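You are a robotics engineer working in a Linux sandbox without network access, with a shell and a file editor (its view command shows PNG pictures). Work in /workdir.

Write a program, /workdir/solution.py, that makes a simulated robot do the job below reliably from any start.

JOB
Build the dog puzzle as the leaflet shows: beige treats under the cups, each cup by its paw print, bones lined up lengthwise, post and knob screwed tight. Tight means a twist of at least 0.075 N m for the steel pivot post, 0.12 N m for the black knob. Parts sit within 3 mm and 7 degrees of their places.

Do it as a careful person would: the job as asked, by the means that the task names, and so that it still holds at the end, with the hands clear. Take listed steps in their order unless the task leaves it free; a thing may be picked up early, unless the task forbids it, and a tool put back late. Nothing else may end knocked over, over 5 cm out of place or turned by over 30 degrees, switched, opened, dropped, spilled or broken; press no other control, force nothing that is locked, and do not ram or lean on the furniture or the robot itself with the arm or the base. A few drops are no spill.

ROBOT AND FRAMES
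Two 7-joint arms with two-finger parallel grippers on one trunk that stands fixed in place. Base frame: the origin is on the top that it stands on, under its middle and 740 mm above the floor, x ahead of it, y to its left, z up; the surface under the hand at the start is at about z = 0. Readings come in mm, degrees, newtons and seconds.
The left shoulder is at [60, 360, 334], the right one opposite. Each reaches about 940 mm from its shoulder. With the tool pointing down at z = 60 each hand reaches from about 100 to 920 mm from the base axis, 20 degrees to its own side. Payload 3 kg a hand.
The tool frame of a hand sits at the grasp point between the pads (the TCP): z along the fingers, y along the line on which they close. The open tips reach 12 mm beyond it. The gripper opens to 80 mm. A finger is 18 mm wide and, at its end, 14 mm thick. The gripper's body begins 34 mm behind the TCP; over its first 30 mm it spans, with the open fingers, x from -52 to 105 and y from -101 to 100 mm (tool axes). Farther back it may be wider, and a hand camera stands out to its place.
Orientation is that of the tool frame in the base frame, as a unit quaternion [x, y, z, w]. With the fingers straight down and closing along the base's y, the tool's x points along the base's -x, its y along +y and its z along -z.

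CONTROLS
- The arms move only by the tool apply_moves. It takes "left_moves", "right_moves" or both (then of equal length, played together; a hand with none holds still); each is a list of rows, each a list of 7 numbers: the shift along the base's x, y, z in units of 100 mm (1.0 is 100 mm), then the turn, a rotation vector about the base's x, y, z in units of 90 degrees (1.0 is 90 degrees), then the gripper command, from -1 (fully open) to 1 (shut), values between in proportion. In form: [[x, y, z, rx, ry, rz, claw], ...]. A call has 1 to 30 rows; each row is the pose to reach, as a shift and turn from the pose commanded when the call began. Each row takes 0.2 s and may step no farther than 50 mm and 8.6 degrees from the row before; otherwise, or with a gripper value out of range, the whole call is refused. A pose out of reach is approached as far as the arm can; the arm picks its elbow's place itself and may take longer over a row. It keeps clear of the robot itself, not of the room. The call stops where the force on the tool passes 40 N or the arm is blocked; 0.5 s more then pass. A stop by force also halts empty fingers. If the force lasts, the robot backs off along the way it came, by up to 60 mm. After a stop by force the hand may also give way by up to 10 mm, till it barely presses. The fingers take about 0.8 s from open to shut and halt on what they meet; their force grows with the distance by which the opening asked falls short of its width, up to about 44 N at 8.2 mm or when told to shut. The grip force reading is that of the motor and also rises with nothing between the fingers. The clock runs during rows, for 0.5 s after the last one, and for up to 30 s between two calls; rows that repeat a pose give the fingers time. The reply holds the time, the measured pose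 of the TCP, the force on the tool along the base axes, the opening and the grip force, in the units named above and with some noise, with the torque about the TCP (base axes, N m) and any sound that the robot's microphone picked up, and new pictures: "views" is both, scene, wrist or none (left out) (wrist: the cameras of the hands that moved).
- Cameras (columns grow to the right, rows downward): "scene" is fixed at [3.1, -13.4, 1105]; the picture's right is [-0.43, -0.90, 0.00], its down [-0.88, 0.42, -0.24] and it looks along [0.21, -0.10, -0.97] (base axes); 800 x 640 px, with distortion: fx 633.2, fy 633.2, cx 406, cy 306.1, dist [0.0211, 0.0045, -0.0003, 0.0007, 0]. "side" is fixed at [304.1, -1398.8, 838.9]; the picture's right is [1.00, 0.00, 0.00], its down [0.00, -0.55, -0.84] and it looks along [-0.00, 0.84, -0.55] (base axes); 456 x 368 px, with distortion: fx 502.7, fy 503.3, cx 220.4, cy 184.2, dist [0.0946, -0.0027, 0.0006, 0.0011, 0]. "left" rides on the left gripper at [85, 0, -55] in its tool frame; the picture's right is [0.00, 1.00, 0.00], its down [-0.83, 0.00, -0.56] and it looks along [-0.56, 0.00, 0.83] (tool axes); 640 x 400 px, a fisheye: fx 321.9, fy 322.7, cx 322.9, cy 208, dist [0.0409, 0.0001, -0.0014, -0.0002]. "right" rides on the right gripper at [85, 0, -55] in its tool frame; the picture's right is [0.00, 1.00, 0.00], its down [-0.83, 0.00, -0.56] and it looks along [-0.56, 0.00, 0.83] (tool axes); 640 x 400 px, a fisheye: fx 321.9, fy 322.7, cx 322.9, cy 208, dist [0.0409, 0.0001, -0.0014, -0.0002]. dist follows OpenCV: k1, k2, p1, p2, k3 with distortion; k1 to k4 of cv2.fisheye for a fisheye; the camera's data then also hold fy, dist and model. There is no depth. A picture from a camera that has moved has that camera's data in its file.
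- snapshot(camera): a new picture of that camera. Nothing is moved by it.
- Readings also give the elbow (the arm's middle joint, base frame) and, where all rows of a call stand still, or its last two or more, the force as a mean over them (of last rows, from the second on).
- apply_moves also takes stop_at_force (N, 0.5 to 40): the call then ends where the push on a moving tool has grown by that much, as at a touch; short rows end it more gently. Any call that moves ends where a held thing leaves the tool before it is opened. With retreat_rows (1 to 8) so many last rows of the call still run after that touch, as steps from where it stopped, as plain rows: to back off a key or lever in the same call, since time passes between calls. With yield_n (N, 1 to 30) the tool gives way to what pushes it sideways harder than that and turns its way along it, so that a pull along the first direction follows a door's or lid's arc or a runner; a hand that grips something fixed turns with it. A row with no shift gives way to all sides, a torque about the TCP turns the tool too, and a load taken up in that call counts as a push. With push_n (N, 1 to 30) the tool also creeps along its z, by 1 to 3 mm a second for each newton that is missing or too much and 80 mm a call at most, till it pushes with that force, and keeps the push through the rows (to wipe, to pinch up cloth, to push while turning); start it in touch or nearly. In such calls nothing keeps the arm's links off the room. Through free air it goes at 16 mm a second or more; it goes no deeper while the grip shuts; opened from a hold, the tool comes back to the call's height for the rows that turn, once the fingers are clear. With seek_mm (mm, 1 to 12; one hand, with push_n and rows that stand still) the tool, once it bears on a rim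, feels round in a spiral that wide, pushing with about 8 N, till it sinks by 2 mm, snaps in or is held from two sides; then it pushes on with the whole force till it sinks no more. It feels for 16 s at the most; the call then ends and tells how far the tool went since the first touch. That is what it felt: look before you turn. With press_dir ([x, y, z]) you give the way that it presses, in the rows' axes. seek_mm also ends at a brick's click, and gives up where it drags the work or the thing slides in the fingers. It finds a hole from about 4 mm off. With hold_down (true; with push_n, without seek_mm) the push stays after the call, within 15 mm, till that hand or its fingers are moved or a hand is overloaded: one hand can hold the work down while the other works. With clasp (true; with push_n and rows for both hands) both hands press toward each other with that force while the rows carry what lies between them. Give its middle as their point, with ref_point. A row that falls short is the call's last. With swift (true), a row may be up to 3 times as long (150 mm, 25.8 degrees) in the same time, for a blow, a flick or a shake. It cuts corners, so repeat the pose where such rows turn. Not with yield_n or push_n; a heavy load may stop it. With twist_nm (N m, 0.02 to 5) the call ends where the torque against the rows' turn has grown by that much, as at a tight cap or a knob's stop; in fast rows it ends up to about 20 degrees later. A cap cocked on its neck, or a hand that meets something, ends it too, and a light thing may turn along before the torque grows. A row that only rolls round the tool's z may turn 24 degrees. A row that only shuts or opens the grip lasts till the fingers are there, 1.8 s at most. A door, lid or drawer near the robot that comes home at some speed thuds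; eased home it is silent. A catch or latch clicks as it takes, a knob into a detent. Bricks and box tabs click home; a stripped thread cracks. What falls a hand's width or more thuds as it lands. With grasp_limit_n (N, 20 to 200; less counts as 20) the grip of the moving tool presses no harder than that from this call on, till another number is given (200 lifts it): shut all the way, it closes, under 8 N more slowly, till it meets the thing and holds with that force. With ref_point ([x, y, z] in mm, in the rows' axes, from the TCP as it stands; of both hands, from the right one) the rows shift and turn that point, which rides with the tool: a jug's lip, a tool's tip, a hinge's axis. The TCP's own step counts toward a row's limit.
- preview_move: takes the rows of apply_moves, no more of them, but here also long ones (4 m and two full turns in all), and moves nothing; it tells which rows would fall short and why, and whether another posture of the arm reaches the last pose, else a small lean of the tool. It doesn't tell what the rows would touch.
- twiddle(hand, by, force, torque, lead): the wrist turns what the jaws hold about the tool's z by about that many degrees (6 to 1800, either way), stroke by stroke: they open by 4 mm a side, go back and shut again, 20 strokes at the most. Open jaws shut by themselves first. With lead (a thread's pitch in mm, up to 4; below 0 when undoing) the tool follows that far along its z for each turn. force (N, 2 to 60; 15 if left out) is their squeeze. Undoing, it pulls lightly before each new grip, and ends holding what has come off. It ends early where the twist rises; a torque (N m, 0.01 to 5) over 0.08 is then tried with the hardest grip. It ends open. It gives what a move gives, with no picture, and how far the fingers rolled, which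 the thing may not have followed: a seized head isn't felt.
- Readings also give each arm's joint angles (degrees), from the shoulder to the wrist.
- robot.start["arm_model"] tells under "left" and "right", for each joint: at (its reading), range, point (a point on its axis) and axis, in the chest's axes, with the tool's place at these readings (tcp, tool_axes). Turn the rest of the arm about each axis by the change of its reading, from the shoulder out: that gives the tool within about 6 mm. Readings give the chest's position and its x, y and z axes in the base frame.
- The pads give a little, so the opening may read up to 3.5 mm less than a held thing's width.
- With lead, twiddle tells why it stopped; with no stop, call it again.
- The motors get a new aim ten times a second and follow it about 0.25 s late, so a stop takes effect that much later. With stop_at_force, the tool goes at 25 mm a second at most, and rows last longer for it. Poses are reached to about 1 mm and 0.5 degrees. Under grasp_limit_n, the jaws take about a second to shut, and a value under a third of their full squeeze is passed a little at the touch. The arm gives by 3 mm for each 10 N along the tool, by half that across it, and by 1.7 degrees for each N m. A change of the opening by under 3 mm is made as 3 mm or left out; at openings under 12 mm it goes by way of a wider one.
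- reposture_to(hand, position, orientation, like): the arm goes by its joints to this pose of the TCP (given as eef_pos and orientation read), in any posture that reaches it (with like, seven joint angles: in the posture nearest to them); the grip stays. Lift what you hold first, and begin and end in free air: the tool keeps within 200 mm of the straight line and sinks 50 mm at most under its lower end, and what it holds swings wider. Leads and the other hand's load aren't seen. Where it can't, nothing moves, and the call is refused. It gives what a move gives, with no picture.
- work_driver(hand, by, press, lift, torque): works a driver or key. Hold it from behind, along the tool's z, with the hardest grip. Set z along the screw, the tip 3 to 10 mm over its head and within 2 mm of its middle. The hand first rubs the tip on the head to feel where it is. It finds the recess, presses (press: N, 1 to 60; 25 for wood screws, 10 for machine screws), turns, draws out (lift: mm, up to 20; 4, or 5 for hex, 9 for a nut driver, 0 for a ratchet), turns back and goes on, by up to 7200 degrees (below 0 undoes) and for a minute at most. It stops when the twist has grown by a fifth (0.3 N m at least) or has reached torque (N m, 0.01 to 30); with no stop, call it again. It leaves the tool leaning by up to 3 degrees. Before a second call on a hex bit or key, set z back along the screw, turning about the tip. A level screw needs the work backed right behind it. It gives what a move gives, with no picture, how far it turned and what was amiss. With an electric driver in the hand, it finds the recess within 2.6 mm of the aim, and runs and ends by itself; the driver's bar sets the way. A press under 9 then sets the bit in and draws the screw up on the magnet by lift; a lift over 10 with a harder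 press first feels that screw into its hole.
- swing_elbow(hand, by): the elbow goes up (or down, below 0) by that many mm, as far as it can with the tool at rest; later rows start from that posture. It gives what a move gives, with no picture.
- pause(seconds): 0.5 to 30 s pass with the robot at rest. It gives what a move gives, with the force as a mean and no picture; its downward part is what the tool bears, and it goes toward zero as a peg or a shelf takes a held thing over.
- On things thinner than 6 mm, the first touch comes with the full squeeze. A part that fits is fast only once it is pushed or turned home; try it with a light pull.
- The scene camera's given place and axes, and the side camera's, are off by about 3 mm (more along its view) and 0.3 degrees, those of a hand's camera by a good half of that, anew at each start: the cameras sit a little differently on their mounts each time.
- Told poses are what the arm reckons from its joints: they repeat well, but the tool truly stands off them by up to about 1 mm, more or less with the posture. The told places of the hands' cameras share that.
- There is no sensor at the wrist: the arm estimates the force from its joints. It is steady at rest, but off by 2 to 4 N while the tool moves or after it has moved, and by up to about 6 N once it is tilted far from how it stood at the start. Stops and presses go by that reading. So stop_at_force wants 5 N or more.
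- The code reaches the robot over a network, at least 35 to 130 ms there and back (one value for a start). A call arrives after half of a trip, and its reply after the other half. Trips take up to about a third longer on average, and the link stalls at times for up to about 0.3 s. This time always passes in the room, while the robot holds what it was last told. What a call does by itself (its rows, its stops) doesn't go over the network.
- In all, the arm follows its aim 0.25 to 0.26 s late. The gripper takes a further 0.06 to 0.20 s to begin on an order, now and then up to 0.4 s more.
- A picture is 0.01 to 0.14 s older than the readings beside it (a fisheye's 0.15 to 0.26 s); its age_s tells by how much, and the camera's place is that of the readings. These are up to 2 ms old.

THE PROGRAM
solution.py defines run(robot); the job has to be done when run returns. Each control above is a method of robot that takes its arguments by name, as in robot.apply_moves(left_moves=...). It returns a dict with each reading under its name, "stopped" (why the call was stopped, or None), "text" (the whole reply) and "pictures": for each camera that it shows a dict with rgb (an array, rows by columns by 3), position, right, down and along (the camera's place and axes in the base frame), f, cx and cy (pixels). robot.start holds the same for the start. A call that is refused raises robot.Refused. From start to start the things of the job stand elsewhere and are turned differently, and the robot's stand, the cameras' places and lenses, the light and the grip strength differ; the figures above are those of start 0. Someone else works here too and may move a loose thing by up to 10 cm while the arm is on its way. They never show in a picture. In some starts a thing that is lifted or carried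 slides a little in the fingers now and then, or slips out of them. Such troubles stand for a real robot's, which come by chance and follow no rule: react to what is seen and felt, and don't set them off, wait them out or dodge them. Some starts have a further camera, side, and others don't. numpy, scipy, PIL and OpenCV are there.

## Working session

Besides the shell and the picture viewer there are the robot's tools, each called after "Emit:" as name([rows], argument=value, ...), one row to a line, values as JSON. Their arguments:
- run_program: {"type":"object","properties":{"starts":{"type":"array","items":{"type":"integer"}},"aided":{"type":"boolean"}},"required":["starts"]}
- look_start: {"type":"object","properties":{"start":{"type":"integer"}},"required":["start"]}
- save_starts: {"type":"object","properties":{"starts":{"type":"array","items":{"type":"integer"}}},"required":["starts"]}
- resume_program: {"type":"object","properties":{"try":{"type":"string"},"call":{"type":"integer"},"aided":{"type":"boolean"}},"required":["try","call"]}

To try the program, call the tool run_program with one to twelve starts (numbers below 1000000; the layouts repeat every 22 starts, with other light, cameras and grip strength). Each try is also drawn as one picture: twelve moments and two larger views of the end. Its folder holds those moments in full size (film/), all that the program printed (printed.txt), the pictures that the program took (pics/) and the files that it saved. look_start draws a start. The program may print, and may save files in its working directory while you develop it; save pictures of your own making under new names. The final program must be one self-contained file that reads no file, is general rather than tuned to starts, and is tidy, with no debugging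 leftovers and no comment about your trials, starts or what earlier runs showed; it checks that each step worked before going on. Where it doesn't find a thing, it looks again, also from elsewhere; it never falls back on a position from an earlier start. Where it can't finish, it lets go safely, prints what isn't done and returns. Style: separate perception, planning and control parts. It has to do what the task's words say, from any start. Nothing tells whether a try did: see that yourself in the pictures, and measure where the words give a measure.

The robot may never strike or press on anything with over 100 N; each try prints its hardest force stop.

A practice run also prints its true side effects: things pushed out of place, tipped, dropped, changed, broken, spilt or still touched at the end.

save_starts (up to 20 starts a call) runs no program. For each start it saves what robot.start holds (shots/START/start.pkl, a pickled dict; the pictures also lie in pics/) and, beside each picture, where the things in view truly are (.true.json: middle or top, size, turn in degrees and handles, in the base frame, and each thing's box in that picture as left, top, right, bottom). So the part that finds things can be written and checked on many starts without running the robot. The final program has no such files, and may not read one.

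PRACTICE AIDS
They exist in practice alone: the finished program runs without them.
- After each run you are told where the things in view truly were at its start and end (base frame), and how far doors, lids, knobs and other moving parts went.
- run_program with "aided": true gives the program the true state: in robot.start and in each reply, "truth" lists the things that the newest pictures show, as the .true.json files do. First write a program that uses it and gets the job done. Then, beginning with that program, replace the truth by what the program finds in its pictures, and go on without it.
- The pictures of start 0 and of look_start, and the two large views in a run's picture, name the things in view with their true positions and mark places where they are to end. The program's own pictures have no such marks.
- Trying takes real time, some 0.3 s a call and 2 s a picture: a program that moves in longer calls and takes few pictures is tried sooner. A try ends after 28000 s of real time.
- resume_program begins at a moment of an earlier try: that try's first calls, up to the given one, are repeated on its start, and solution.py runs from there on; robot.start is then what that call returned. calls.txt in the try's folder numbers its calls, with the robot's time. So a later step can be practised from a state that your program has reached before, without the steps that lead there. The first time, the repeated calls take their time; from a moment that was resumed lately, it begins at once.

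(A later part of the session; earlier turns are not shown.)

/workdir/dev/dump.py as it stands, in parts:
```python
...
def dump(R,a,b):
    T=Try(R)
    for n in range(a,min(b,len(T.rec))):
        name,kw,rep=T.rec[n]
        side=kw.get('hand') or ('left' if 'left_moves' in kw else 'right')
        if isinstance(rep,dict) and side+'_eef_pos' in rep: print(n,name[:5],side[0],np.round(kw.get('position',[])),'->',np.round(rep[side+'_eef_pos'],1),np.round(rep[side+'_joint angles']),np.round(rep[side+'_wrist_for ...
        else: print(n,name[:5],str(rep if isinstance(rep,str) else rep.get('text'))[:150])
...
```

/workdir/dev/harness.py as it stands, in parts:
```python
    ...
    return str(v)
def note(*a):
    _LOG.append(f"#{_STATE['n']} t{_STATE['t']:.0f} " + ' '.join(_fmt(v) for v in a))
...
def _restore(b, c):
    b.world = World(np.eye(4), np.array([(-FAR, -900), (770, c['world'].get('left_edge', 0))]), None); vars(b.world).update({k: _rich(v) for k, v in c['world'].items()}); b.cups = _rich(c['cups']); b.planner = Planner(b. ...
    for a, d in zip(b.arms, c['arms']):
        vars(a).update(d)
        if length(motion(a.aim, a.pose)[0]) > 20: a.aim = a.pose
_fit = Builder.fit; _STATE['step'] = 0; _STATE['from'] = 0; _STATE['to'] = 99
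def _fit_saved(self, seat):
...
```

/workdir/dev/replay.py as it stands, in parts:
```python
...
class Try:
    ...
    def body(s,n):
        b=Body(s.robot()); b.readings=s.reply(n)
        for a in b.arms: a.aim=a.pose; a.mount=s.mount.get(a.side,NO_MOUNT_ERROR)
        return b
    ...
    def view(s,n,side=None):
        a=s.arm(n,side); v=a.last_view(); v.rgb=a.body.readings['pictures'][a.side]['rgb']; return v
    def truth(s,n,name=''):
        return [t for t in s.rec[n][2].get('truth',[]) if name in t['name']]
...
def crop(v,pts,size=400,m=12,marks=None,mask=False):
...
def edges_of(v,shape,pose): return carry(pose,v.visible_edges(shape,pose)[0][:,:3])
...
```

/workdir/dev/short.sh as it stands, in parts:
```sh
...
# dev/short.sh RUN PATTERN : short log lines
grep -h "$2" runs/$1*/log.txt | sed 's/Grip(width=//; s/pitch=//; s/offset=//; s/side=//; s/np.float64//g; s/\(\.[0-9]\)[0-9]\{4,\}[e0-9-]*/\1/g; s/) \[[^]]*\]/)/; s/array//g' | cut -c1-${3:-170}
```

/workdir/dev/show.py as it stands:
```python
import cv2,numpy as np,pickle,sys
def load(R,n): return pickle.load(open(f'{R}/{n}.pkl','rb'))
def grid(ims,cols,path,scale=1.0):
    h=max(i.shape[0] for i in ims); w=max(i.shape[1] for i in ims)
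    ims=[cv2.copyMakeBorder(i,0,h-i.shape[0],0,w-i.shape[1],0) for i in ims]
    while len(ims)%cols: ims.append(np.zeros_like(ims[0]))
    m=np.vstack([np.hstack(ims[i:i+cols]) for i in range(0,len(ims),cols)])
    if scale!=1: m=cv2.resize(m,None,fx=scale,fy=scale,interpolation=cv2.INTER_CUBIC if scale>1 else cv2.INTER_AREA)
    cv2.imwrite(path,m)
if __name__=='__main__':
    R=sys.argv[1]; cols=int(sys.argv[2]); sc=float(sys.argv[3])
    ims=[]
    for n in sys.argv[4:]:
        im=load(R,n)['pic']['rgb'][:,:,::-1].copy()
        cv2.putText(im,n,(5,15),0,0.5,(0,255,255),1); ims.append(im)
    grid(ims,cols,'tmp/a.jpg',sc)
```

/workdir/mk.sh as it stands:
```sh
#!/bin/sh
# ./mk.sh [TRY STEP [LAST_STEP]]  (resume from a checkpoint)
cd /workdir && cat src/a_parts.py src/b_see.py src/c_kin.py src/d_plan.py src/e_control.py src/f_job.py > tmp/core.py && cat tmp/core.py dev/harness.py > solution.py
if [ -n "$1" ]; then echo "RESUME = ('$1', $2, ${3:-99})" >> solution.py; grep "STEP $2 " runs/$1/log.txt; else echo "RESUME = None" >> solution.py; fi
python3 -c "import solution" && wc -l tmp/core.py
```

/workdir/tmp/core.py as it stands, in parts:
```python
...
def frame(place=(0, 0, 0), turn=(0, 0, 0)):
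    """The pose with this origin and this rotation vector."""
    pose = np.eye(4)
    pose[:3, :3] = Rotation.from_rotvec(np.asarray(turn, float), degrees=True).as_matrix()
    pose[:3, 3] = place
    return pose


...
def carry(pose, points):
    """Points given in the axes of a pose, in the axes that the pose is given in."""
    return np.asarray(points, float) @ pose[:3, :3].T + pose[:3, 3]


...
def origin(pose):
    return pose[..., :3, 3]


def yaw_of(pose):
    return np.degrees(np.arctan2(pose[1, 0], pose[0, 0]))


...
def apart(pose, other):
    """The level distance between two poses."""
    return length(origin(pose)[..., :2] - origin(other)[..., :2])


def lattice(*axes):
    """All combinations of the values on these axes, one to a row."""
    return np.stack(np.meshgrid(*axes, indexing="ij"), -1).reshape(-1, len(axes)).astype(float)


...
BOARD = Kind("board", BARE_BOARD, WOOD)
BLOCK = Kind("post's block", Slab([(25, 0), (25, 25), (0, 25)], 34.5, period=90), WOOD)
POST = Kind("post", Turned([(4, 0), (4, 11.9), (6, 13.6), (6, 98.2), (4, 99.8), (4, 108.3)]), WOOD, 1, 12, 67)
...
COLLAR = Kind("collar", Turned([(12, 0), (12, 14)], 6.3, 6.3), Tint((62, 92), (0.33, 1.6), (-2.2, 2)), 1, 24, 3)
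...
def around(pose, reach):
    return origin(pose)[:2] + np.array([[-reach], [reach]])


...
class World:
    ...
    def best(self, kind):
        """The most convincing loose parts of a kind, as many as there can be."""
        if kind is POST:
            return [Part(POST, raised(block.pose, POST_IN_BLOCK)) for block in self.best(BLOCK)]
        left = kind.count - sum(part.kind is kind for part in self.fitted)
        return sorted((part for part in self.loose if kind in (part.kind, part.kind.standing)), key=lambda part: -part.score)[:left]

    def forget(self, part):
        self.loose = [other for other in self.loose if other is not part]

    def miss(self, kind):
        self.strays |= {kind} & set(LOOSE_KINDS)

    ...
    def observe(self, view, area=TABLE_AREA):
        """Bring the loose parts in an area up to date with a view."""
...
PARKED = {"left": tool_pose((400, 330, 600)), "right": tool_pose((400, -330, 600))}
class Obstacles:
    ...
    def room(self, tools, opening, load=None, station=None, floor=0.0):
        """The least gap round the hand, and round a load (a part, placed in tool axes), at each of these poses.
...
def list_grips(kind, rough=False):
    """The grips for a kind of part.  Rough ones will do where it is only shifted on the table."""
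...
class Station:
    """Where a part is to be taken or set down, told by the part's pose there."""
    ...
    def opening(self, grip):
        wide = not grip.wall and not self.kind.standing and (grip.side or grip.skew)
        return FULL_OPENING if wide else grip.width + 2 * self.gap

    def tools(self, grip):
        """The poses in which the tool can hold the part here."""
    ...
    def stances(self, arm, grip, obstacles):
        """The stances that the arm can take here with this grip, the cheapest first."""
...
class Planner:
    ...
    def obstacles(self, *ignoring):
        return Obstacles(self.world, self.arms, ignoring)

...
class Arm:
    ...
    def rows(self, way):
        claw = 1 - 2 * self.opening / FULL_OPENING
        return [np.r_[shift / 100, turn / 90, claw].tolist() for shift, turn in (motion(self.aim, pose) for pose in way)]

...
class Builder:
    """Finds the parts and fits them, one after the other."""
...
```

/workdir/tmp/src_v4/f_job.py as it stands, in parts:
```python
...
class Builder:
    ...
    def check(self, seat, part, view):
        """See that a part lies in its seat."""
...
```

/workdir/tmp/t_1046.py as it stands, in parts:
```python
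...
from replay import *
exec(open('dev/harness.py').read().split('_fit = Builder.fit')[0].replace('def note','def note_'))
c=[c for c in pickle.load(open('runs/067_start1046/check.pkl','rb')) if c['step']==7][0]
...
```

Emit:
run_program(starts=[5,12], aided=true)

```text
start 5: the program ran to its end; ended at 803 s after 334 calls; force stops 0; side effects: none; picture: runs/068_start5/film.png
truly, at the start (base frame, mm): puzzle board middle [260.0, -185.0, 15.0], turned -84.0 degrees; beige dog treat middle [117.0, -33.0, 8.0], turned -7.0 degrees; red hiding cup middle [320.0, 203.0, 26.0], turned -80.0 degrees; beige dog treat middle [256.0, 107.0, 8.0], turned -122.0 degrees; blue hiding cup middle [124.0, 177.0, 26.0], turned -170.0 degrees; beige dog treat middle [247.0, 36.0, 8.0], turned -60.0 degrees; yellow hiding cup middle [436.0, -138.0, 26.0], turned 71.0 degrees; beige dog treat middle [320.0, 67.0, 8.0], turned -111.0 degrees; green hiding cup middle [478.0, 161.0, 26.0], turned -162.0 degrees; orange treat bone middle [207.0, -457.0, 11.0], turned -39.0 degrees; brown dog treat middle [355.0, 15.0, 8.0], turned -90.0 degrees; brown dog treat middle [310.0, 122.0, 8.0], turned -110.0 degrees; teal treat bone middle [334.0, -447.0, 11.0], turned -95.0 degrees; brown dog treat middle [527.0, -35.0, 8.0], turned 14.0 degrees; brown dog treat middle [481.0, 68.0, 8.0], turned -64.0 degrees; white cover bone middle [405.0, -633.0, 8.0], turned -33.0 degrees
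truly, at the end (base frame, mm): puzzle board middle [260.0, -185.0, 15.0], turned -84.0 degrees; beige dog treat middle [117.0, -33.0, 8.0], turned -7.0 degrees; red hiding cup middle [395.0, 102.0, 26.0], turned -174.0 degrees; beige dog treat middle [256.0, 107.0, 8.0], turned -122.0 degrees; blue hiding cup middle [124.0, 177.0, 26.0], turned -170.0 degrees; beige dog treat middle [247.0, 36.0, 8.0], turned -60.0 degrees; yellow hiding cup middle [436.0, -138.0, 26.0], turned 71.0 degrees; beige dog treat middle [320.0, 67.0, 8.0], turned -111.0 degrees; green hiding cup middle [478.0, 161.0, 26.0], turned -162.0 degrees; orange treat bone middle [207.0, -457.0, 11.0], turned -39.0 degrees; brown dog treat middle [355.0, 15.0, 8.0], turned -90.0 degrees; brown dog treat middle [310.0, 122.0, 8.0], turned -110.0 degrees; teal treat bone middle [334.0, -447.0, 11.0], turned -95.0 degrees; brown dog treat middle [527.0, -35.0, 8.0], turned 14.0 degrees; brown dog treat middle [481.0, 68.0, 8.0], turned -64.0 degrees; white cover bone middle [405.0, -633.0, 8.0], turned -33.0 degrees
the fingers missed the spacer
the fingers missed the spacer
cannot stage
not toppled
not toppled
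no arm can take the knob where it lies

start 12: the program ran to its end; ended at 827 s after 365 calls; force stops 0; side effects: none; picture: runs/068_start12/film.png
truly, at the start (base frame, mm): puzzle board middle [305.0, 190.0, 15.0], turned -90.0 degrees; beige dog treat middle [177.0, 327.0, 8.0], turned -55.0 degrees; red hiding cup middle [348.0, 604.0, 26.0], turned 112.0 degrees; beige dog treat middle [195.0, 508.0, 8.0], turned -141.0 degrees; blue hiding cup middle [231.0, 593.0, 26.0], turned 146.0 degrees; beige dog treat middle [282.0, 460.0, 8.0], turned -82.0 degrees; yellow hiding cup middle [472.0, 282.0, 26.0], turned -12.0 degrees; beige dog treat middle [224.0, 425.0, 8.0], turned -110.0 degrees; green hiding cup middle [473.0, 597.0, 26.0], turned -95.0 degrees; orange treat bone middle [157.0, -70.0, 11.0], turned -21.0 degrees; brown dog treat middle [416.0, 398.0, 8.0], turned 157.0 degrees; brown dog treat middle [344.0, 521.0, 8.0], turned 135.0 degrees; teal treat bone middle [288.0, -92.0, 11.0], turned -90.0 degrees; brown dog treat middle [581.0, 287.0, 8.0], turned 101.0 degrees; brown dog treat middle [473.0, 397.0, 8.0], turned -77.0 degrees; white cover bone middle [455.0, -164.0, 8.0], turned 81.0 degrees
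truly, at the end (base frame, mm): puzzle board middle [305.0, 190.0, 15.0], turned -90.0 degrees; beige dog treat middle [177.0, 327.0, 8.0], turned -55.0 degrees; red hiding cup middle [365.0, -76.0, 26.0], turned -78.0 degrees; beige dog treat middle [195.0, 508.0, 8.0], turned -141.0 degrees; blue hiding cup middle [231.0, 593.0, 26.0], turned 146.0 degrees; beige dog treat middle [282.0, 460.0, 8.0], turned -82.0 degrees; yellow hiding cup middle [472.0, 282.0, 26.0], turned -12.0 degrees; beige dog treat middle [224.0, 425.0, 8.0], turned -110.0 degrees; green hiding cup middle [473.0, 597.0, 26.0], turned -95.0 degrees; orange treat bone middle [157.0, -70.0, 11.0], turned -21.0 degrees; brown dog treat middle [416.0, 398.0, 8.0], turned 157.0 degrees; brown dog treat middle [344.0, 521.0, 8.0], turned 135.0 degrees; teal treat bone middle [288.0, -92.0, 11.0], turned -90.0 degrees; brown dog treat middle [581.0, 287.0, 8.0], turned 101.0 degrees; brown dog treat middle [473.0, 397.0, 8.0], turned -77.0 degrees; white cover bone middle [455.0, -164.0, 8.0], turned 81.0 degrees
the fingers missed the spacer
the fingers missed the spacer
cannot stage
```

```bash
cd /workdir; for r in 068_start5 068_start12; do grep -E "SCEN|grip|now|PRINT|plan|held|SLIP|stopped" runs/$r/log.txt | sed -E 's/np.float64//g; s/Grip\(width=//; s/([0-9]\.[0-9])[0-9]+/\1/g; s/\) \[.*//; s/(pitch|offset|side|skew|tip|higher)=//g; s/, wall=False//' | cut -d' ' -f3- | cut -c1-120 | grep -v "^held" ; echo; done
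```

```text
SCEN red cup
plan red cup [319.4 197.4 0.0] right 0.8 180.0 22, 0, 0.0, 0.0, 0.0, 0.0, 0.0
grip 20.8 32.8
now [(51, [396.0, 116.0, 0.0], 0, 0.6)]
plan red cup [396.4 116.4 0.0] right 13.4 150.0 22, 29, 0.0, 0.0, 0.0, -94, 0.0
grip 20.8 33.2
now [(53, [383.0, 118.0, 0.0], -52, 0.6)]
SCEN test g.higher == 12
plan red cup [382.9 118.3 0.0] right 14.1 127.8 (50.0), 0, (12.4), 0, 180, 0.0, 12.0
grip 49.1 32.3
now [(53, [396.0, 90.0, 0.0], -93, 0.7)]
SCEN test g.higher > 20
plan red cup [395.6 89.5 0.0] right 21.3 86.7 (50.0), 0, (17.8), 0, 180, 0.0, 30.0
grip 46.4 33.0
now [(53, [387.0, 91.0, 0.0], -102, 0.6)]
SCEN test g.higher > 20 and g.side
plan red cup [387.2 91.0 0.0] right 23.4 77.6 (50.0), 0, (17.8), 4, 180, 0.0, 30.0
grip 47.0 32.7
now [(53, [398.0, 90.0, 0.0], -82, 0.6)]
plan red cup [398.1 90.1 0.0] left 44.0 -81.8 22, 16, (-17.5), 0.0, 0, -81, 0.0
plan red cup [401.6 74.9 0.0] right 23.7 107.5 22, 16, (-17.5), 0.0, 0, -81, 0.0
plan red cup [390.2 83.7 0.0] left 28.2 -34.9 22, 16, (-17.5), 0.0, 0, -81, 0.0
plan red cup [398.2 89.8 0.0] left 37.6 -83.0 22, 16, (-17.5), 0.0, 0, -81, 0.0
grip 20.8 33.2
plan red cup [395.0 115.4 0.0] left 1.4 -45.0 22, 0, 0.0, 0.0, 0.0, 0.0, 0.0
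plan red cup [395.0 102.8 0.0] left 0.5 -45.0 22, 0, 0.0, 0.0, 0.0, 0.0, 0.0
grip 20.8 32.9
SCEN spacer
plan spacer [545.3 74.4 0.0] left 0.5 -15.0 32, 0, 0.0, 0.0, 0.0, 0.0, 0.0
grip 30.5 33.2
now [(14, [419.0, 14.0, 0.0], 0, 0.7)]
plan spacer [419.3 14.5 0.0] left 37.9 180.0 32, 29, 0.0, 0.0, 0.0, -74, 0.0
grip 30.5 33.1
now [(32, [412.0, 14.0, 0.0], 45, 0.6)]
SCEN test g.skew % 180 == 45 and length(np.array([g.offset, g.side])) > 6
plan spacer [412.2 14.3 0.0] left 44.8 -90.0 (30.6), -20, (4.5), (4.5), (225.0), 0.0, 0.0
grip 16.7 32.9
PRINT the fingers missed the spacer
SCEN test g.skew % 180 == 22.5 and length(np.array([g.offset, g.side])) > 6
plan spacer [412.5 7.9 0.0] left 26.1 -139.4 (33.5), -20, (6.0), (2.4), (202.5), 0.0, 0.0
plan spacer [413.5 8.0 0.0] left 27.4 -139.3 (33.5), -20, (6.0), (2.4), (22.5), 0.0, 0.0
grip 33.2 32.9
now [(32, [420.0, 15.0, 0.0], 157, 0.7)]
SCEN test g.skew % 180 == 67.5 and length(np.array([g.offset, g.side])) > 6
plan spacer [419.5 15.1 0.0] left 27.5 -135.0 (24.1), -20, (2.4), (6.0), (67.5), 0.0, 0.0
plan spacer [420.9 16.0 0.0] left 26.5 -136.4 (24.1), -20, (2.4), (6.0), (247.5), 0.0, 0.0
plan spacer [420.8 16.0 0.0] left 26.5 -134.4 (24.1), -20, (2.4), (6.0), (67.5), 0.0, 0.0
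grip 15.1 33.4
PRINT the fingers missed the spacer
SCEN test g.skew % 180 == 90 and length(np.array([g.offset, g.side])) > 6
plan spacer [420.8 16.9 0.0] left 14.9 -139.5 (14.0), -20, (1.4e-15), (6.5), (90.0), 0.0, 0.0
grip 15.1 33.2
now [(32, [419.0, 15.0, 0.0], 90, 0.5)]
plan spacer [419.5 14.9 0.0] right 37.9 90.2 32, 16, (0.0), 0.0, 0, -66, 0.0
grip 30.5 33.3
plan spacer [421.8 18.5 0.0] left 3.3 -30.0 32, 0, 0.0, 0.0, 0.0, 0.0, 0.0
grip 30.5 33.1
SCEN knob
PRINT cannot stage
SCEN test g.skew % 180 == 45 and length(np.array([g.offset, g.side])) > 6
PRINT not toppled
SCEN test g.skew % 180 == 112.5 and length(np.array([g.offset, g.side])) > 6
PRINT not toppled
PRINT no arm can take the knob where it lies
plan knob [404.9 -475.2 0.0] right 21.2 -0.0 33, -16, 0.0, 0.0, 0.0, 0.0, 0.0
grip 33.2 33.2

SCEN red cup
plan red cup [346.1 604.8 0.0] left 5.6 -30.0 22, 0, 0.0, 0.0, 0.0, 0.0, 0.0
grip 20.7 42.0
now [(51, [370.0, -83.0, 0.0], 0, 0.6)]
plan red cup [369.5 -82.9 0.0] left 13.9 -120.0 22, 29, 0.0, 0.0, 0.0, -94, 0.0
grip 20.7 42.1
now [(53, [367.0, -89.0, 0.0], 74, 0.5)]
SCEN test g.higher == 12
plan red cup [366.6 -89.0 0.0] right 15.3 73.9 (50.0), 0, (12.4), 0, 0, 0.0, 12.0
grip 48.5 42.1
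now [(53, [370.0, -111.0, 0.0], 88, 0.5)]
SCEN test g.higher > 20
plan red cup [370.4 -111.0 0.0] right 21.7 88.4 (50.0), 0, (17.8), 0, 0, 0.0, 30.0
grip 47.1 42.6
now [(53, [369.0, -111.0, 0.0], 90, 0.4)]
SCEN test g.higher > 20 and g.side
plan red cup [369.5 -111.3 0.0] right 23.7 90.3 (50.0), 0, (17.8), -4, 0, 0.0, 30.0
grip 47.3 42.2
now [(53, [369.0, -111.0, 0.0], 86, 0.5)]
plan red cup [369.3 -111.1 0.0] right 31.0 86.1 22, 16, (-17.5), 0.0, 0, -81, 0.0
plan red cup [369.2 -95.1 0.0] right 43.3 96.2 22, -31, (-17.5), 0.0, 180, 69, 0.0
plan red cup [369.4 -110.9 0.0] right 31.3 86.1 22, 29, (-17.5), 0.0, 0, -94, 0.0
grip 20.7 41.3
plan red cup [367.5 -77.1 0.0] right 4.0 -45.0 22, -8, 0.0, 0.0, 0.0, 0.0, 0.0
grip 20.7 42.3
SCEN spacer
plan spacer [160.8 170.3 0.0] right 0.7 -0.0 32, 0, 0.0, 0.0, 0.0, 0.0, 0.0
grip 30.3 41.4
now [(14, [444.0, 191.0, 0.0], 0, 0.7)]
plan spacer [444.1 190.8 0.0] left 44.1 -75.0 32, 29, 0.0, 0.0, 0.0, -74, 0.0
grip 30.4 41.8
now [(32, [363.0, -187.0, 0.0], -135, 0.6)]
SCEN test g.skew % 180 == 45 and length(np.array([g.offset, g.side])) > 6
plan spacer [362.8 -186.7 0.0] right 55.2 89.6 (30.6), -20, (4.5), (4.5), (225.0), 0.0, 0.0
plan spacer [362.0 -187.2 0.0] right 55.2 -90.0 (30.6), -20, (4.5), (4.5), (225.0), 0.0, 0.0
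plan spacer [362.3 -186.3 0.0] right 53.5 90.0 (30.6), -20, (4.5), (4.5), (225.0), 0.0, 0.0
plan spacer [361.8 -187.2 0.0] right 55.0 -90.1 (30.6), -20, (4.5), (4.5), (225.0), 0.0, 0.0
grip 17.2 41.7
PRINT the fingers missed the spacer
SCEN test g.skew % 180 == 22.5 and length(np.array([g.offset, g.side])) > 6
plan spacer [363.7 -191.9 0.0] right 43.8 42.7 (33.5), -20, (6.0), (2.4), (22.5), 0.0, 0.0
grip 33.2 41.8
now [(32, [368.0, -159.0, 0.0], 159, 0.6)]
SCEN test g.skew % 180 == 67.5 and length(np.array([g.offset, g.side])) > 6
plan spacer [368.3 -159.3 0.0] right 42.2 46.6 (24.1), -20, (2.4), (6.0), (247.5), 0.0, 0.0
grip 15.1 42.5
PRINT the fingers missed the spacer
SCEN test g.skew % 180 == 90 and length(np.array([g.offset, g.side])) > 6
plan spacer [369.1 -156.5 0.0] right 32.9 44.5 (14.0), -20, (1.4e-15), (6.5), (270.0), 0.0, 0.0
grip 15.1 42.0
now [(32, [370.0, -159.0, 0.0], 92, 0.6)]
plan spacer [370.5 -159.0 0.0] right 36.5 91.5 32, 29, (0.0), 0.0, 0, -79, 0.0
grip 30.6 42.0
plan spacer [370.1 -158.0 0.0] right 3.1 -45.0 32, 0, 0.0, 0.0, 0.0, 0.0, 0.0
grip 30.4 42.0
SCEN knob
plan knob [421.8 -18.7 0.0] right 3.3 90.0 33, 0, 0.0, 0.0, 0.0, 0.0, 0.0
grip 33.3 42.2
now [(29, [445.0, -8.0, 0.0], 0, 0.8)]
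plan knob [445.2 -8.2 0.0] left 85.8 -105.0 33, -45, 0.0, 0.0, 0.0, 74, 0.0
grip 33.0 42.2
now [(33, [439.0, 192.0, 0.0], -75, 0.6)]
SCEN test g.skew % 180 == 45 and length(np.array([g.offset, g.side])) > 6
plan knob [439.2 191.9 0.0] left 58.4 -30.0 (40.3), -20, (-3.3), (-5.8), (45.0), 0.0, 0.0
grip 40.1 41.7
now [(33, [471.0, 167.0, 0.0], -46, 0.6)]
SCEN test g.skew % 180 == 112.5 and length(np.array([g.offset, g.side])) > 6
PRINT cannot stage
plan knob [470.9 166.5 0.0] right 60.4 133.4 33, -31, (2.5), 0.0, 180, 57, 0.0
grip 33.3 42.5
plan knob [428.0 -7.6 0.0] right 1.2 105.0 33, 0, 0.0, 0.0, 0.0, 0.0, 0.0
grip 33.3 41.6
```

```bash
cd /workdir; ./mk.sh; cp -r src tmp/src_v15
```

```text
2189 tmp/core.py
```

Emit:
run_program(starts=[1046], aided=true)

```text
start 1046: the program ran to its end; ended at 1462 s after 575 calls; force stops 0; side effects: none; picture: runs/069_start1046/film.png
truly, at the start (base frame, mm): puzzle board middle [305.0, 190.0, 15.0], turned -90.0 degrees; beige dog treat middle [177.0, 327.0, 8.0], turned -55.0 degrees; red hiding cup middle [348.0, 604.0, 26.0], turned 112.0 degrees; beige dog treat middle [195.0, 508.0, 8.0], turned -141.0 degrees; blue hiding cup middle [231.0, 593.0, 26.0], turned 146.0 degrees; beige dog treat middle [283.0, 460.0, 8.0], turned -82.0 degrees; yellow hiding cup middle [472.0, 282.0, 26.0], turned -12.0 degrees; beige dog treat middle [224.0, 425.0, 8.0], turned -110.0 degrees; green hiding cup middle [473.0, 597.0, 26.0], turned -95.0 degrees; orange treat bone middle [157.0, -70.0, 11.0], turned -21.0 degrees; brown dog treat middle [416.0, 398.0, 8.0], turned 157.0 degrees; brown dog treat middle [344.0, 521.0, 8.0], turned 135.0 degrees; teal treat bone middle [288.0, -92.0,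 11.0], turned -90.0 degrees; brown dog treat middle [581.0, 287.0, 8.0], turned 101.0 degrees; brown dog treat middle [473.0, 397.0, 8.0], turned -77.0 degrees; white cover bone middle [455.0, -165.0, 8.0], turned 81.0 degrees
truly, at the end (base frame, mm): puzzle board middle [306.0, 190.0, 15.0], turned -90.0 degrees; beige dog treat middle [348.0, 68.0, 22.0], turned -66.0 degrees; red hiding cup middle [264.0, 313.0, 49.0], turned 127.0 degrees; beige dog treat middle [348.0, 312.0, 22.0], turned -126.0 degrees; blue hiding cup middle [348.0, 312.0, 49.0], turned 150.0 degrees; beige dog treat middle [264.0, 312.0, 22.0], turned 56.0 degrees; yellow hiding cup middle [263.0, 69.0, 49.0], turned -108.0 degrees; beige dog treat middle [263.0, 69.0, 22.0], turned -50.0 degrees; green hiding cup middle [347.0, 67.0, 49.0], turned -110.0 degrees; orange treat bone middle [306.0, 190.0, 56.0], turned -91.0 degrees; brown dog treat middle [307.0, 241.0, 56.0], turned -174.0 degrees; brown dog treat middle [306.0, 139.0, 78.0], turned 44.0 degrees; teal treat bone middle [306.0, 190.0, 77.0], turned -90.0 degrees; brown dog treat middle [305.0, 139.0, 57.0], turned -168.0 degrees; white cover bone middle [306.0, 190.0, 95.0], turned 90.0 degrees; grey spacer middle [305.0, 190.0, 38.0], turned 171.0 degrees
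the part slipped out of the fingers
the left arm was stopped: stopped (left hand): the held thing left the tool; the commanded pose is now the measured one
no arm can take the collar where it lies
no arm can take the collar where it lies
no arm can take the collar where it lies
no arm can take the collar where it lies
no arm can take the collar where it lies
Not done: collar, knob
```

```bash
cd /workdir; grep -E "SLIP|PRINT|TILTED|STEP 1[678]|plan (collar|yellow)" runs/069_start1046/log.txt | sed -E 's/np.float64//g; s/([0-9]\.[0-9])[0-9]+/\1/g' | cut -c1-200 | head -40; grep -n "STEP 17" -A22 runs/069_start1046/log.txt | cut -c1-160; ls runs/069_start1046/film
```

```text
#76 t174 plan yellow cup [470.8 282.3 0.0] right 12.0 105.0 Grip(width=22, pitch=30, offset=0, side=0.0, skew=0.0, tip=0.0, higher=0.0, wall=False) [57.1 45.8 -2.6 86.7 44.8 35.4 -83.8] 165.0 [187.8 3
#142 t308 TILTED blue hiding cup [239.0 596.0 31.0] 15 161.0
#143 t309 SLIP apply_moves left [230.6 593.3 83.8] from [230.5 593.3 77.7] w 0.0
#143 t309 PRINT the part slipped out of the fingers
#161 t342 plan yellow cup [471.3 282.3 0.0] left 2.7 15.0 Grip(width=22, pitch=-8, offset=0.0, side=0.0, skew=0.0, tip=0.0, higher=0.0, wall=False) [11.9 4.9 -1.8 148.0 6.3 34.6 19.7] -75.2 direct
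#331 t733 STEP 16 white bone
#346 t763 STEP 17 collar
#346 t763 plan collar [582.1 425.4 0.0] left 6.8 -45.0 Grip(width=24, pitch=-16, offset=0.0, side=0.0, skew=0.0, tip=0.0, higher=0.0, wall=False) [-6.0 23.8 1.6 123.6 -18.3 44.7 -35.1] -30.1 direct
#354 t779 SLIP reposture_to left [409.8 226.5 183.2] from [581.4 426.1 92.4] w 0.0
#354 t779 PRINT the left arm was stopped: stopped (left hand): the held thing left the tool; the commanded pose is now the measured one
#357 t782 PRINT no arm can take the collar where it lies
#408 t936 plan collar [222.7 315.9 30.0] right 22.7 174.6 Grip(width=(26.7), pitch=0, offset=(0.1), side=(-0.2), skew=(22.5), tip=0.0, higher=0.0, wall=False) [27.3 72.2 72.0 87.0 -70.5 73.8 -65.9] 90
#414 t954 plan collar [301.1 30.9 30.0] right 48.7 86.1 Grip(width=24, pitch=29, offset=(0.0), side=0.0, skew=0, tip=-79, higher=0.0, wall=False) [57.8 8.2 6.6 146.0 98.0 9.6 -117.8] -75.0 [345.0 -34.
#419 t969 PRINT no arm can take the collar where it lies
#458 t1096 PRINT no arm can take the collar where it lies
#498 t1221 PRINT no arm can take the collar where it lies
#535 t1345 PRINT no arm can take the collar where it lies
#573 t1454 PRINT Not done: collar, knob
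197:#346 t763 STEP 17 collar
198-#346 t763 plan collar [582.1 425.4 0.0] left 6.81 -45.00 Grip(width=24, pitch=-16, offset=0.0, side=0.0, skew=0.0, tip=0.0, higher=0.0, wall=False) [-6.0 23
199-#348 t769 seen [582.4 426.4 0.0] 0.59 1.05 False
200-#350 t773 bottom [582.3 426.2 0.5] 0.78 1.00 [-4.3 0.4 16.0]
201-#351 t774 grip 22.60 32.60
202-#354 t779 SLIP reposture_to left [409.8 226.5 183.2] from [581.4 426.1 92.4] w 0.00
203-#354 t779 PRINT the left arm was stopped: stopped (left hand): the held thing left the tool; the commanded pose is now the measured one
204-#357 t782 PRINT no arm can take the collar where it lies
205-#362 t796 search [410.0 227.4] False
206-#364 t802 search [375.0 234.3] False
207-#366 t812 search [575.0 234.3] False
208-#368 t817 search [375.0 -15.7] False
209-#370 t824 search [375.0 484.3] False
210-#374 t834 search [145.0 234.3] False
211-#376 t844 search [575.0 -15.7] False
212-#379 t854 search [575.0 484.3] False
213-#382 t861 search [145.0 -15.7] False
214-#382 t861 search [145.0 484.3] False
215-#384 t867 search [375.0 -265.7] False
216-#389 t883 search [375.0 734.3] False
217-#394 t894 search [575.0 -265.7] False
218-#399 t910 search [575.0 734.3] False
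219-#404 t922 search [145.0 -265.7] False
00_0s.png
01_39s.png
02_96s.png
03_157s.png
04_223s.png
05_311s.png
06_473s.png
07_678s.png
08_888s.png
09_1102s.png
10_1299s.png
11_1462s.png
```

```bash
cd /workdir; cat > tmp/q.py <<'E'
import sys; sys.path.insert(0,'dev')
from replay import *
T=Try('069_start1046')
for n in (357,362,364,374,410,416):
    try: print(n,[(t['name'],t['centre'],t.get('tilt'),t['yaw']) for t in T.truth(n,'collar')])
    except Exception as e: print(n,e)
ims=[T.view(n).rgb[:,:,::-1] for n in (357,362,364,374)]
grid(ims,2,'tmp/v.png',1.0)
E
python3 tmp/q.py; sed -n 220,235p runs/069_start1046/log.txt | cut -c1-130
```

```text
357 []
362 []
364 []
374 []
410 []
416 []
#408 t936 search [145.0 734.3] False
#408 t936 plan collar [222.7 315.9 30.0] right 22.74 174.67 Grip(width=np.float64(26.7040806778664), pitch=0, offset=np.float64(0.
#414 t954 seen [301.1 30.9 30.0] 0.44 295.63 False
#414 t954 plan collar [301.1 30.9 30.0] right 48.70 86.17 Grip(width=24, pitch=29, offset=np.float64(0.0), side=0.0, skew=0, tip=-
#419 t969 seen [417.4 108.0 0.0] 0.41 139.59 False
#419 t969 PRINT no arm can take the collar where it lies
#424 t984 search [301.6 31.8] False
#426 t990 search [375.0 147.7] False
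#428 t996 search [375.0 -102.3] False
#430 t1004 search [145.0 147.7] False
#435 t1015 search [145.0 -102.3] False
#437 t1024 search [575.0 147.7] False
#439 t1031 search [575.0 -102.3] False
#441 t1039 search [375.0 397.7] False
#444 t1049 search [375.0 -352.3] False
#444 t1049 search [145.0 397.7] False
```

View /workdir/tmp/v.png

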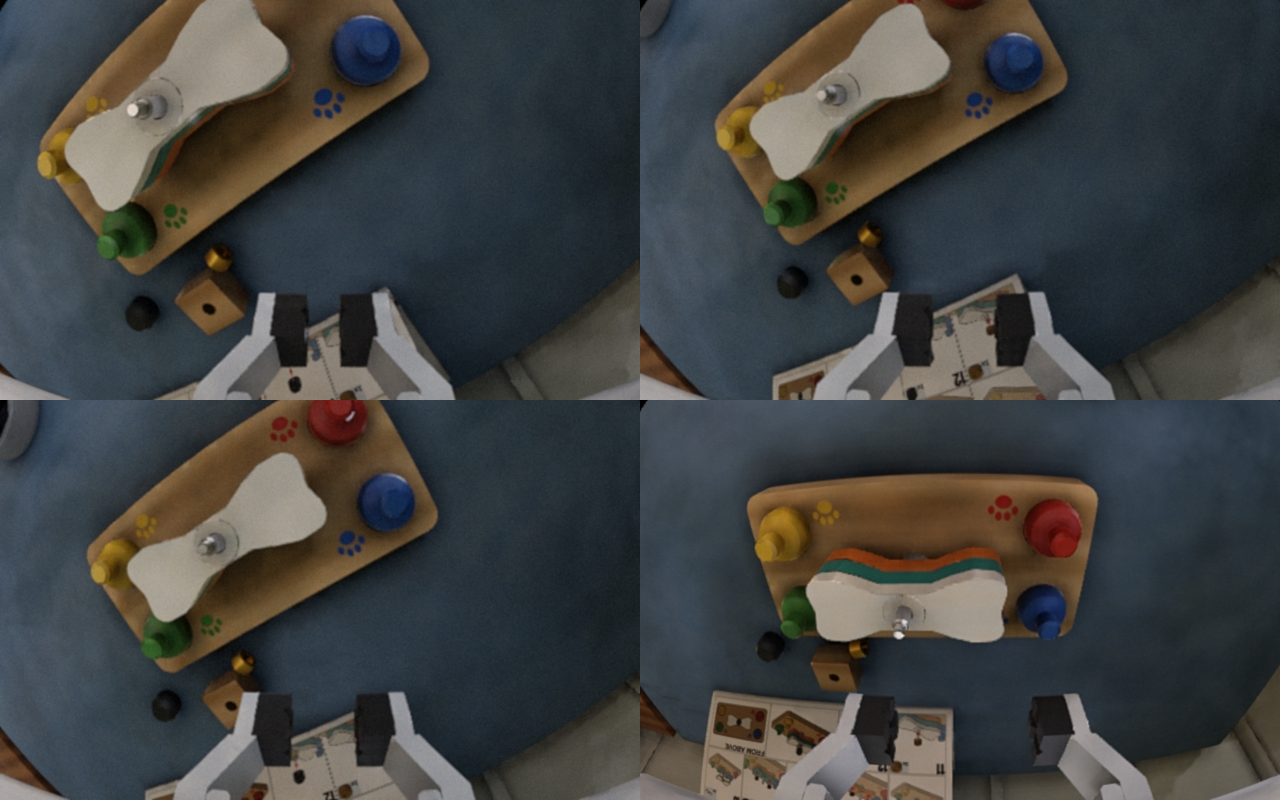

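```bash
cd /workdir; cat > tmp/t_collar.py <<'E'
import sys; sys.path.insert(0,'dev')
from replay import *
exec(open('dev/harness.py').read().split('_fit = Builder.fit')[0].replace('def note','def note_'))
c=[c for c in pickle.load(open('runs/069_start1046/check.pkl','rb')) if c['step']==17][0]
class Rb: start=c['start']; Refused=KeyError
B=Builder(Rb); r=dict(c['start'])
for a in B.arms: r[a.side+'_joint angles']=a.parked_posture
B.body.readings=r; _restore(B,c)
for a in B.arms: a.aim=PARKED[a.side]
W=B.world; W.forget(W.best(COLLAR)[0]); W.miss(COLLAR)
T=Try('069_start1046'); ims=[]
for n in (357,362,364,366,368,419,426):
    v=T.view(n); W.observe(v,around(frame((410,110,0)),250))
    print(n,[(p.kind.name,bool(p.kind.standing),origin(p.pose).round(1).tolist(),round(yaw_of(p.pose)),round(float(p.score),2)) for p in W.loose if p.kind.name in('collar',"post's block")])
    part=min((p for p in W.loose if p.kind.name=='collar'),key=lambda p:apart(p.pose,frame((417,108,0)))); blk=W.best(BLOCK)[0]
    try: ims.append(crop(v,carry(part.pose,lattice((-45,45),(-45,45),(0,30))),380,marks=[edges_of(v,part.kind.shape,part.pose),edges_of(v,blk.kind.shape,blk.pose)]))
    except Exception as e: print(e)
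grid(ims,4,'tmp/v.png')
ob=B.planner.obstacles(part)
for gap in (7,3.5):
  for higher in (0,5,9):
    st=Station(part.kind,part.pose,gap); rows=[]
    for g in list_grips(part.kind,True):
        if g.tip: continue
        g=replace(g,higher=higher); rows.append((ob.room(st.tools(g),st.opening(g),station=st).max().round(1),g.skew,g.pitch,round(g.offset),round(g.side),[len(st.stances(a,g,ob)) for a in B.arms]))
    print(gap,higher,[tuple(float(x) if not isinstance(x,list) else x for x in r) for r in sorted(rows,key=lambda r:-r[0])[:3]])
E
python3 tmp/t_collar.py
```

```text
357 [("post's block", False, [449.4, 75.5, 0.0], 0, 0.76), ('collar', True, [419.8, 109.1, 0.0], 119, 0.61), ('collar', True, [375.4, 62.9, 30.0], -15, 0.28)]
362 [('collar', True, [375.4, 62.9, 30.0], -15, 0.28), ("post's block", False, [449.3, 75.5, 0.0], 0, 0.75), ('collar', True, [419.6, 109.1, 0.0], 114, 0.56), ('collar', True, [378.8, 279.2, 30.0], 3, 0.26)]
364 [('collar', True, [378.8, 279.2, 30.0], 3, 0.26), ("post's block", False, [449.1, 75.4, 0.0], 0, 0.58), ('collar', True, [420.0, 108.8, 0.0], -85, 0.47), ('collar', True, [238.1, 62.6, 30.0], -172, 0.29), ('collar', True, [372.8, 59.8, 30.0], 160, 0.26)]
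366 [('collar', True, [378.8, 279.2, 30.0], 3, 0.26), ('collar', True, [238.1, 62.6, 30.0], -172, 0.29), ('collar', True, [372.8, 59.8, 30.0], 160, 0.26), ("post's block", False, [450.8, 75.6, 0.0], 0, 0.77), ('collar', True, [421.8, 108.9, 0.0], 112, 0.61)]
368 [('collar', True, [238.1, 62.6, 30.0], -172, 0.29), ('collar', True, [372.8, 59.8, 30.0], 160, 0.26), ('collar', True, [421.8, 108.9, 0.0], 112, 0.61), ("post's block", False, [450.2, 75.0, 0.0], 0, 0.9), ('collar', True, [384.8, 306.4, 30.0], 5, 0.46), ('collar', True, [384.1, 269.5, 30.0], 1, 0.31)]
419 [('collar', True, [238.1, 62.6, 30.0], -172, 0.29), ('collar', True, [372.8, 59.8, 30.0], 160, 0.26), ("post's block", False, [450.2, 75.0, 0.0], 0, 0.9), ('collar', True, [417.2, 107.4, 0.0], 121, 0.4)]
426 [('collar', True, [238.1, 62.6, 30.0], -172, 0.29), ('collar', True, [372.8, 59.8, 30.0], 160, 0.26), ('collar', True, [419.7, 108.5, 0.0], 107, 0.76), ("post's block", False, [449.4, 75.0, 0.0], 0, 0.72), ('collar', True, [383.0, 278.1, 30.0], 1, 0.49)]
7 0 [(2.0, 67.5, 0.0, 3.0, 6.0, [0, 0]), (-0.8999999761581421, 22.5, 20.0, -6.0, -3.0, [0, 0]), (-0.8999999761581421, 202.5, -20.0, -6.0, -3.0, [0, 0])]
7 5 [(2.299999952316284, 22.5, 20.0, -6.0, -3.0, [0, 0]), (2.299999952316284, 202.5, -20.0, -6.0, -3.0, [0, 0]), (2.0, 67.5, 0.0, 3.0, 6.0, [0, 0])]
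7 9 [(3.799999952316284, 22.5, 20.0, -6.0, -3.0, [1, 1]), (3.799999952316284, 202.5, -20.0, -6.0, -3.0, [1, 1]), (3.5, 45.0, 0.0, 0.0, 0.0, [1, 1])]
3.5 0 [(1.7000000476837158, 67.5, 0.0, 3.0, 6.0, [0, 0]), (-0.8999999761581421, 22.5, 20.0, -6.0, -3.0, [0, 0]), (-0.8999999761581421, 202.5, -20.0, -6.0, -3.0, [0, 0])]
3.5 5 [(2.5, 45.0, 20.0, 5.0, 4.0, [0, 0]), (2.0, 45.0, 0.0, 0.0, 0.0, [0, 0]), (1.7000000476837158, 67.5, 0.0, 3.0, 6.0, [0, 0])]
3.5 9 [(3.200000047683716, 45.0, 20.0, 5.0, 4.0, [0, 0]), (3.0, 45.0, 0.0, 5.0, 4.0, [0, 0]), (2.9000000953674316, 22.5, 20.0, -6.0, -3.0, [1, 1])]
```

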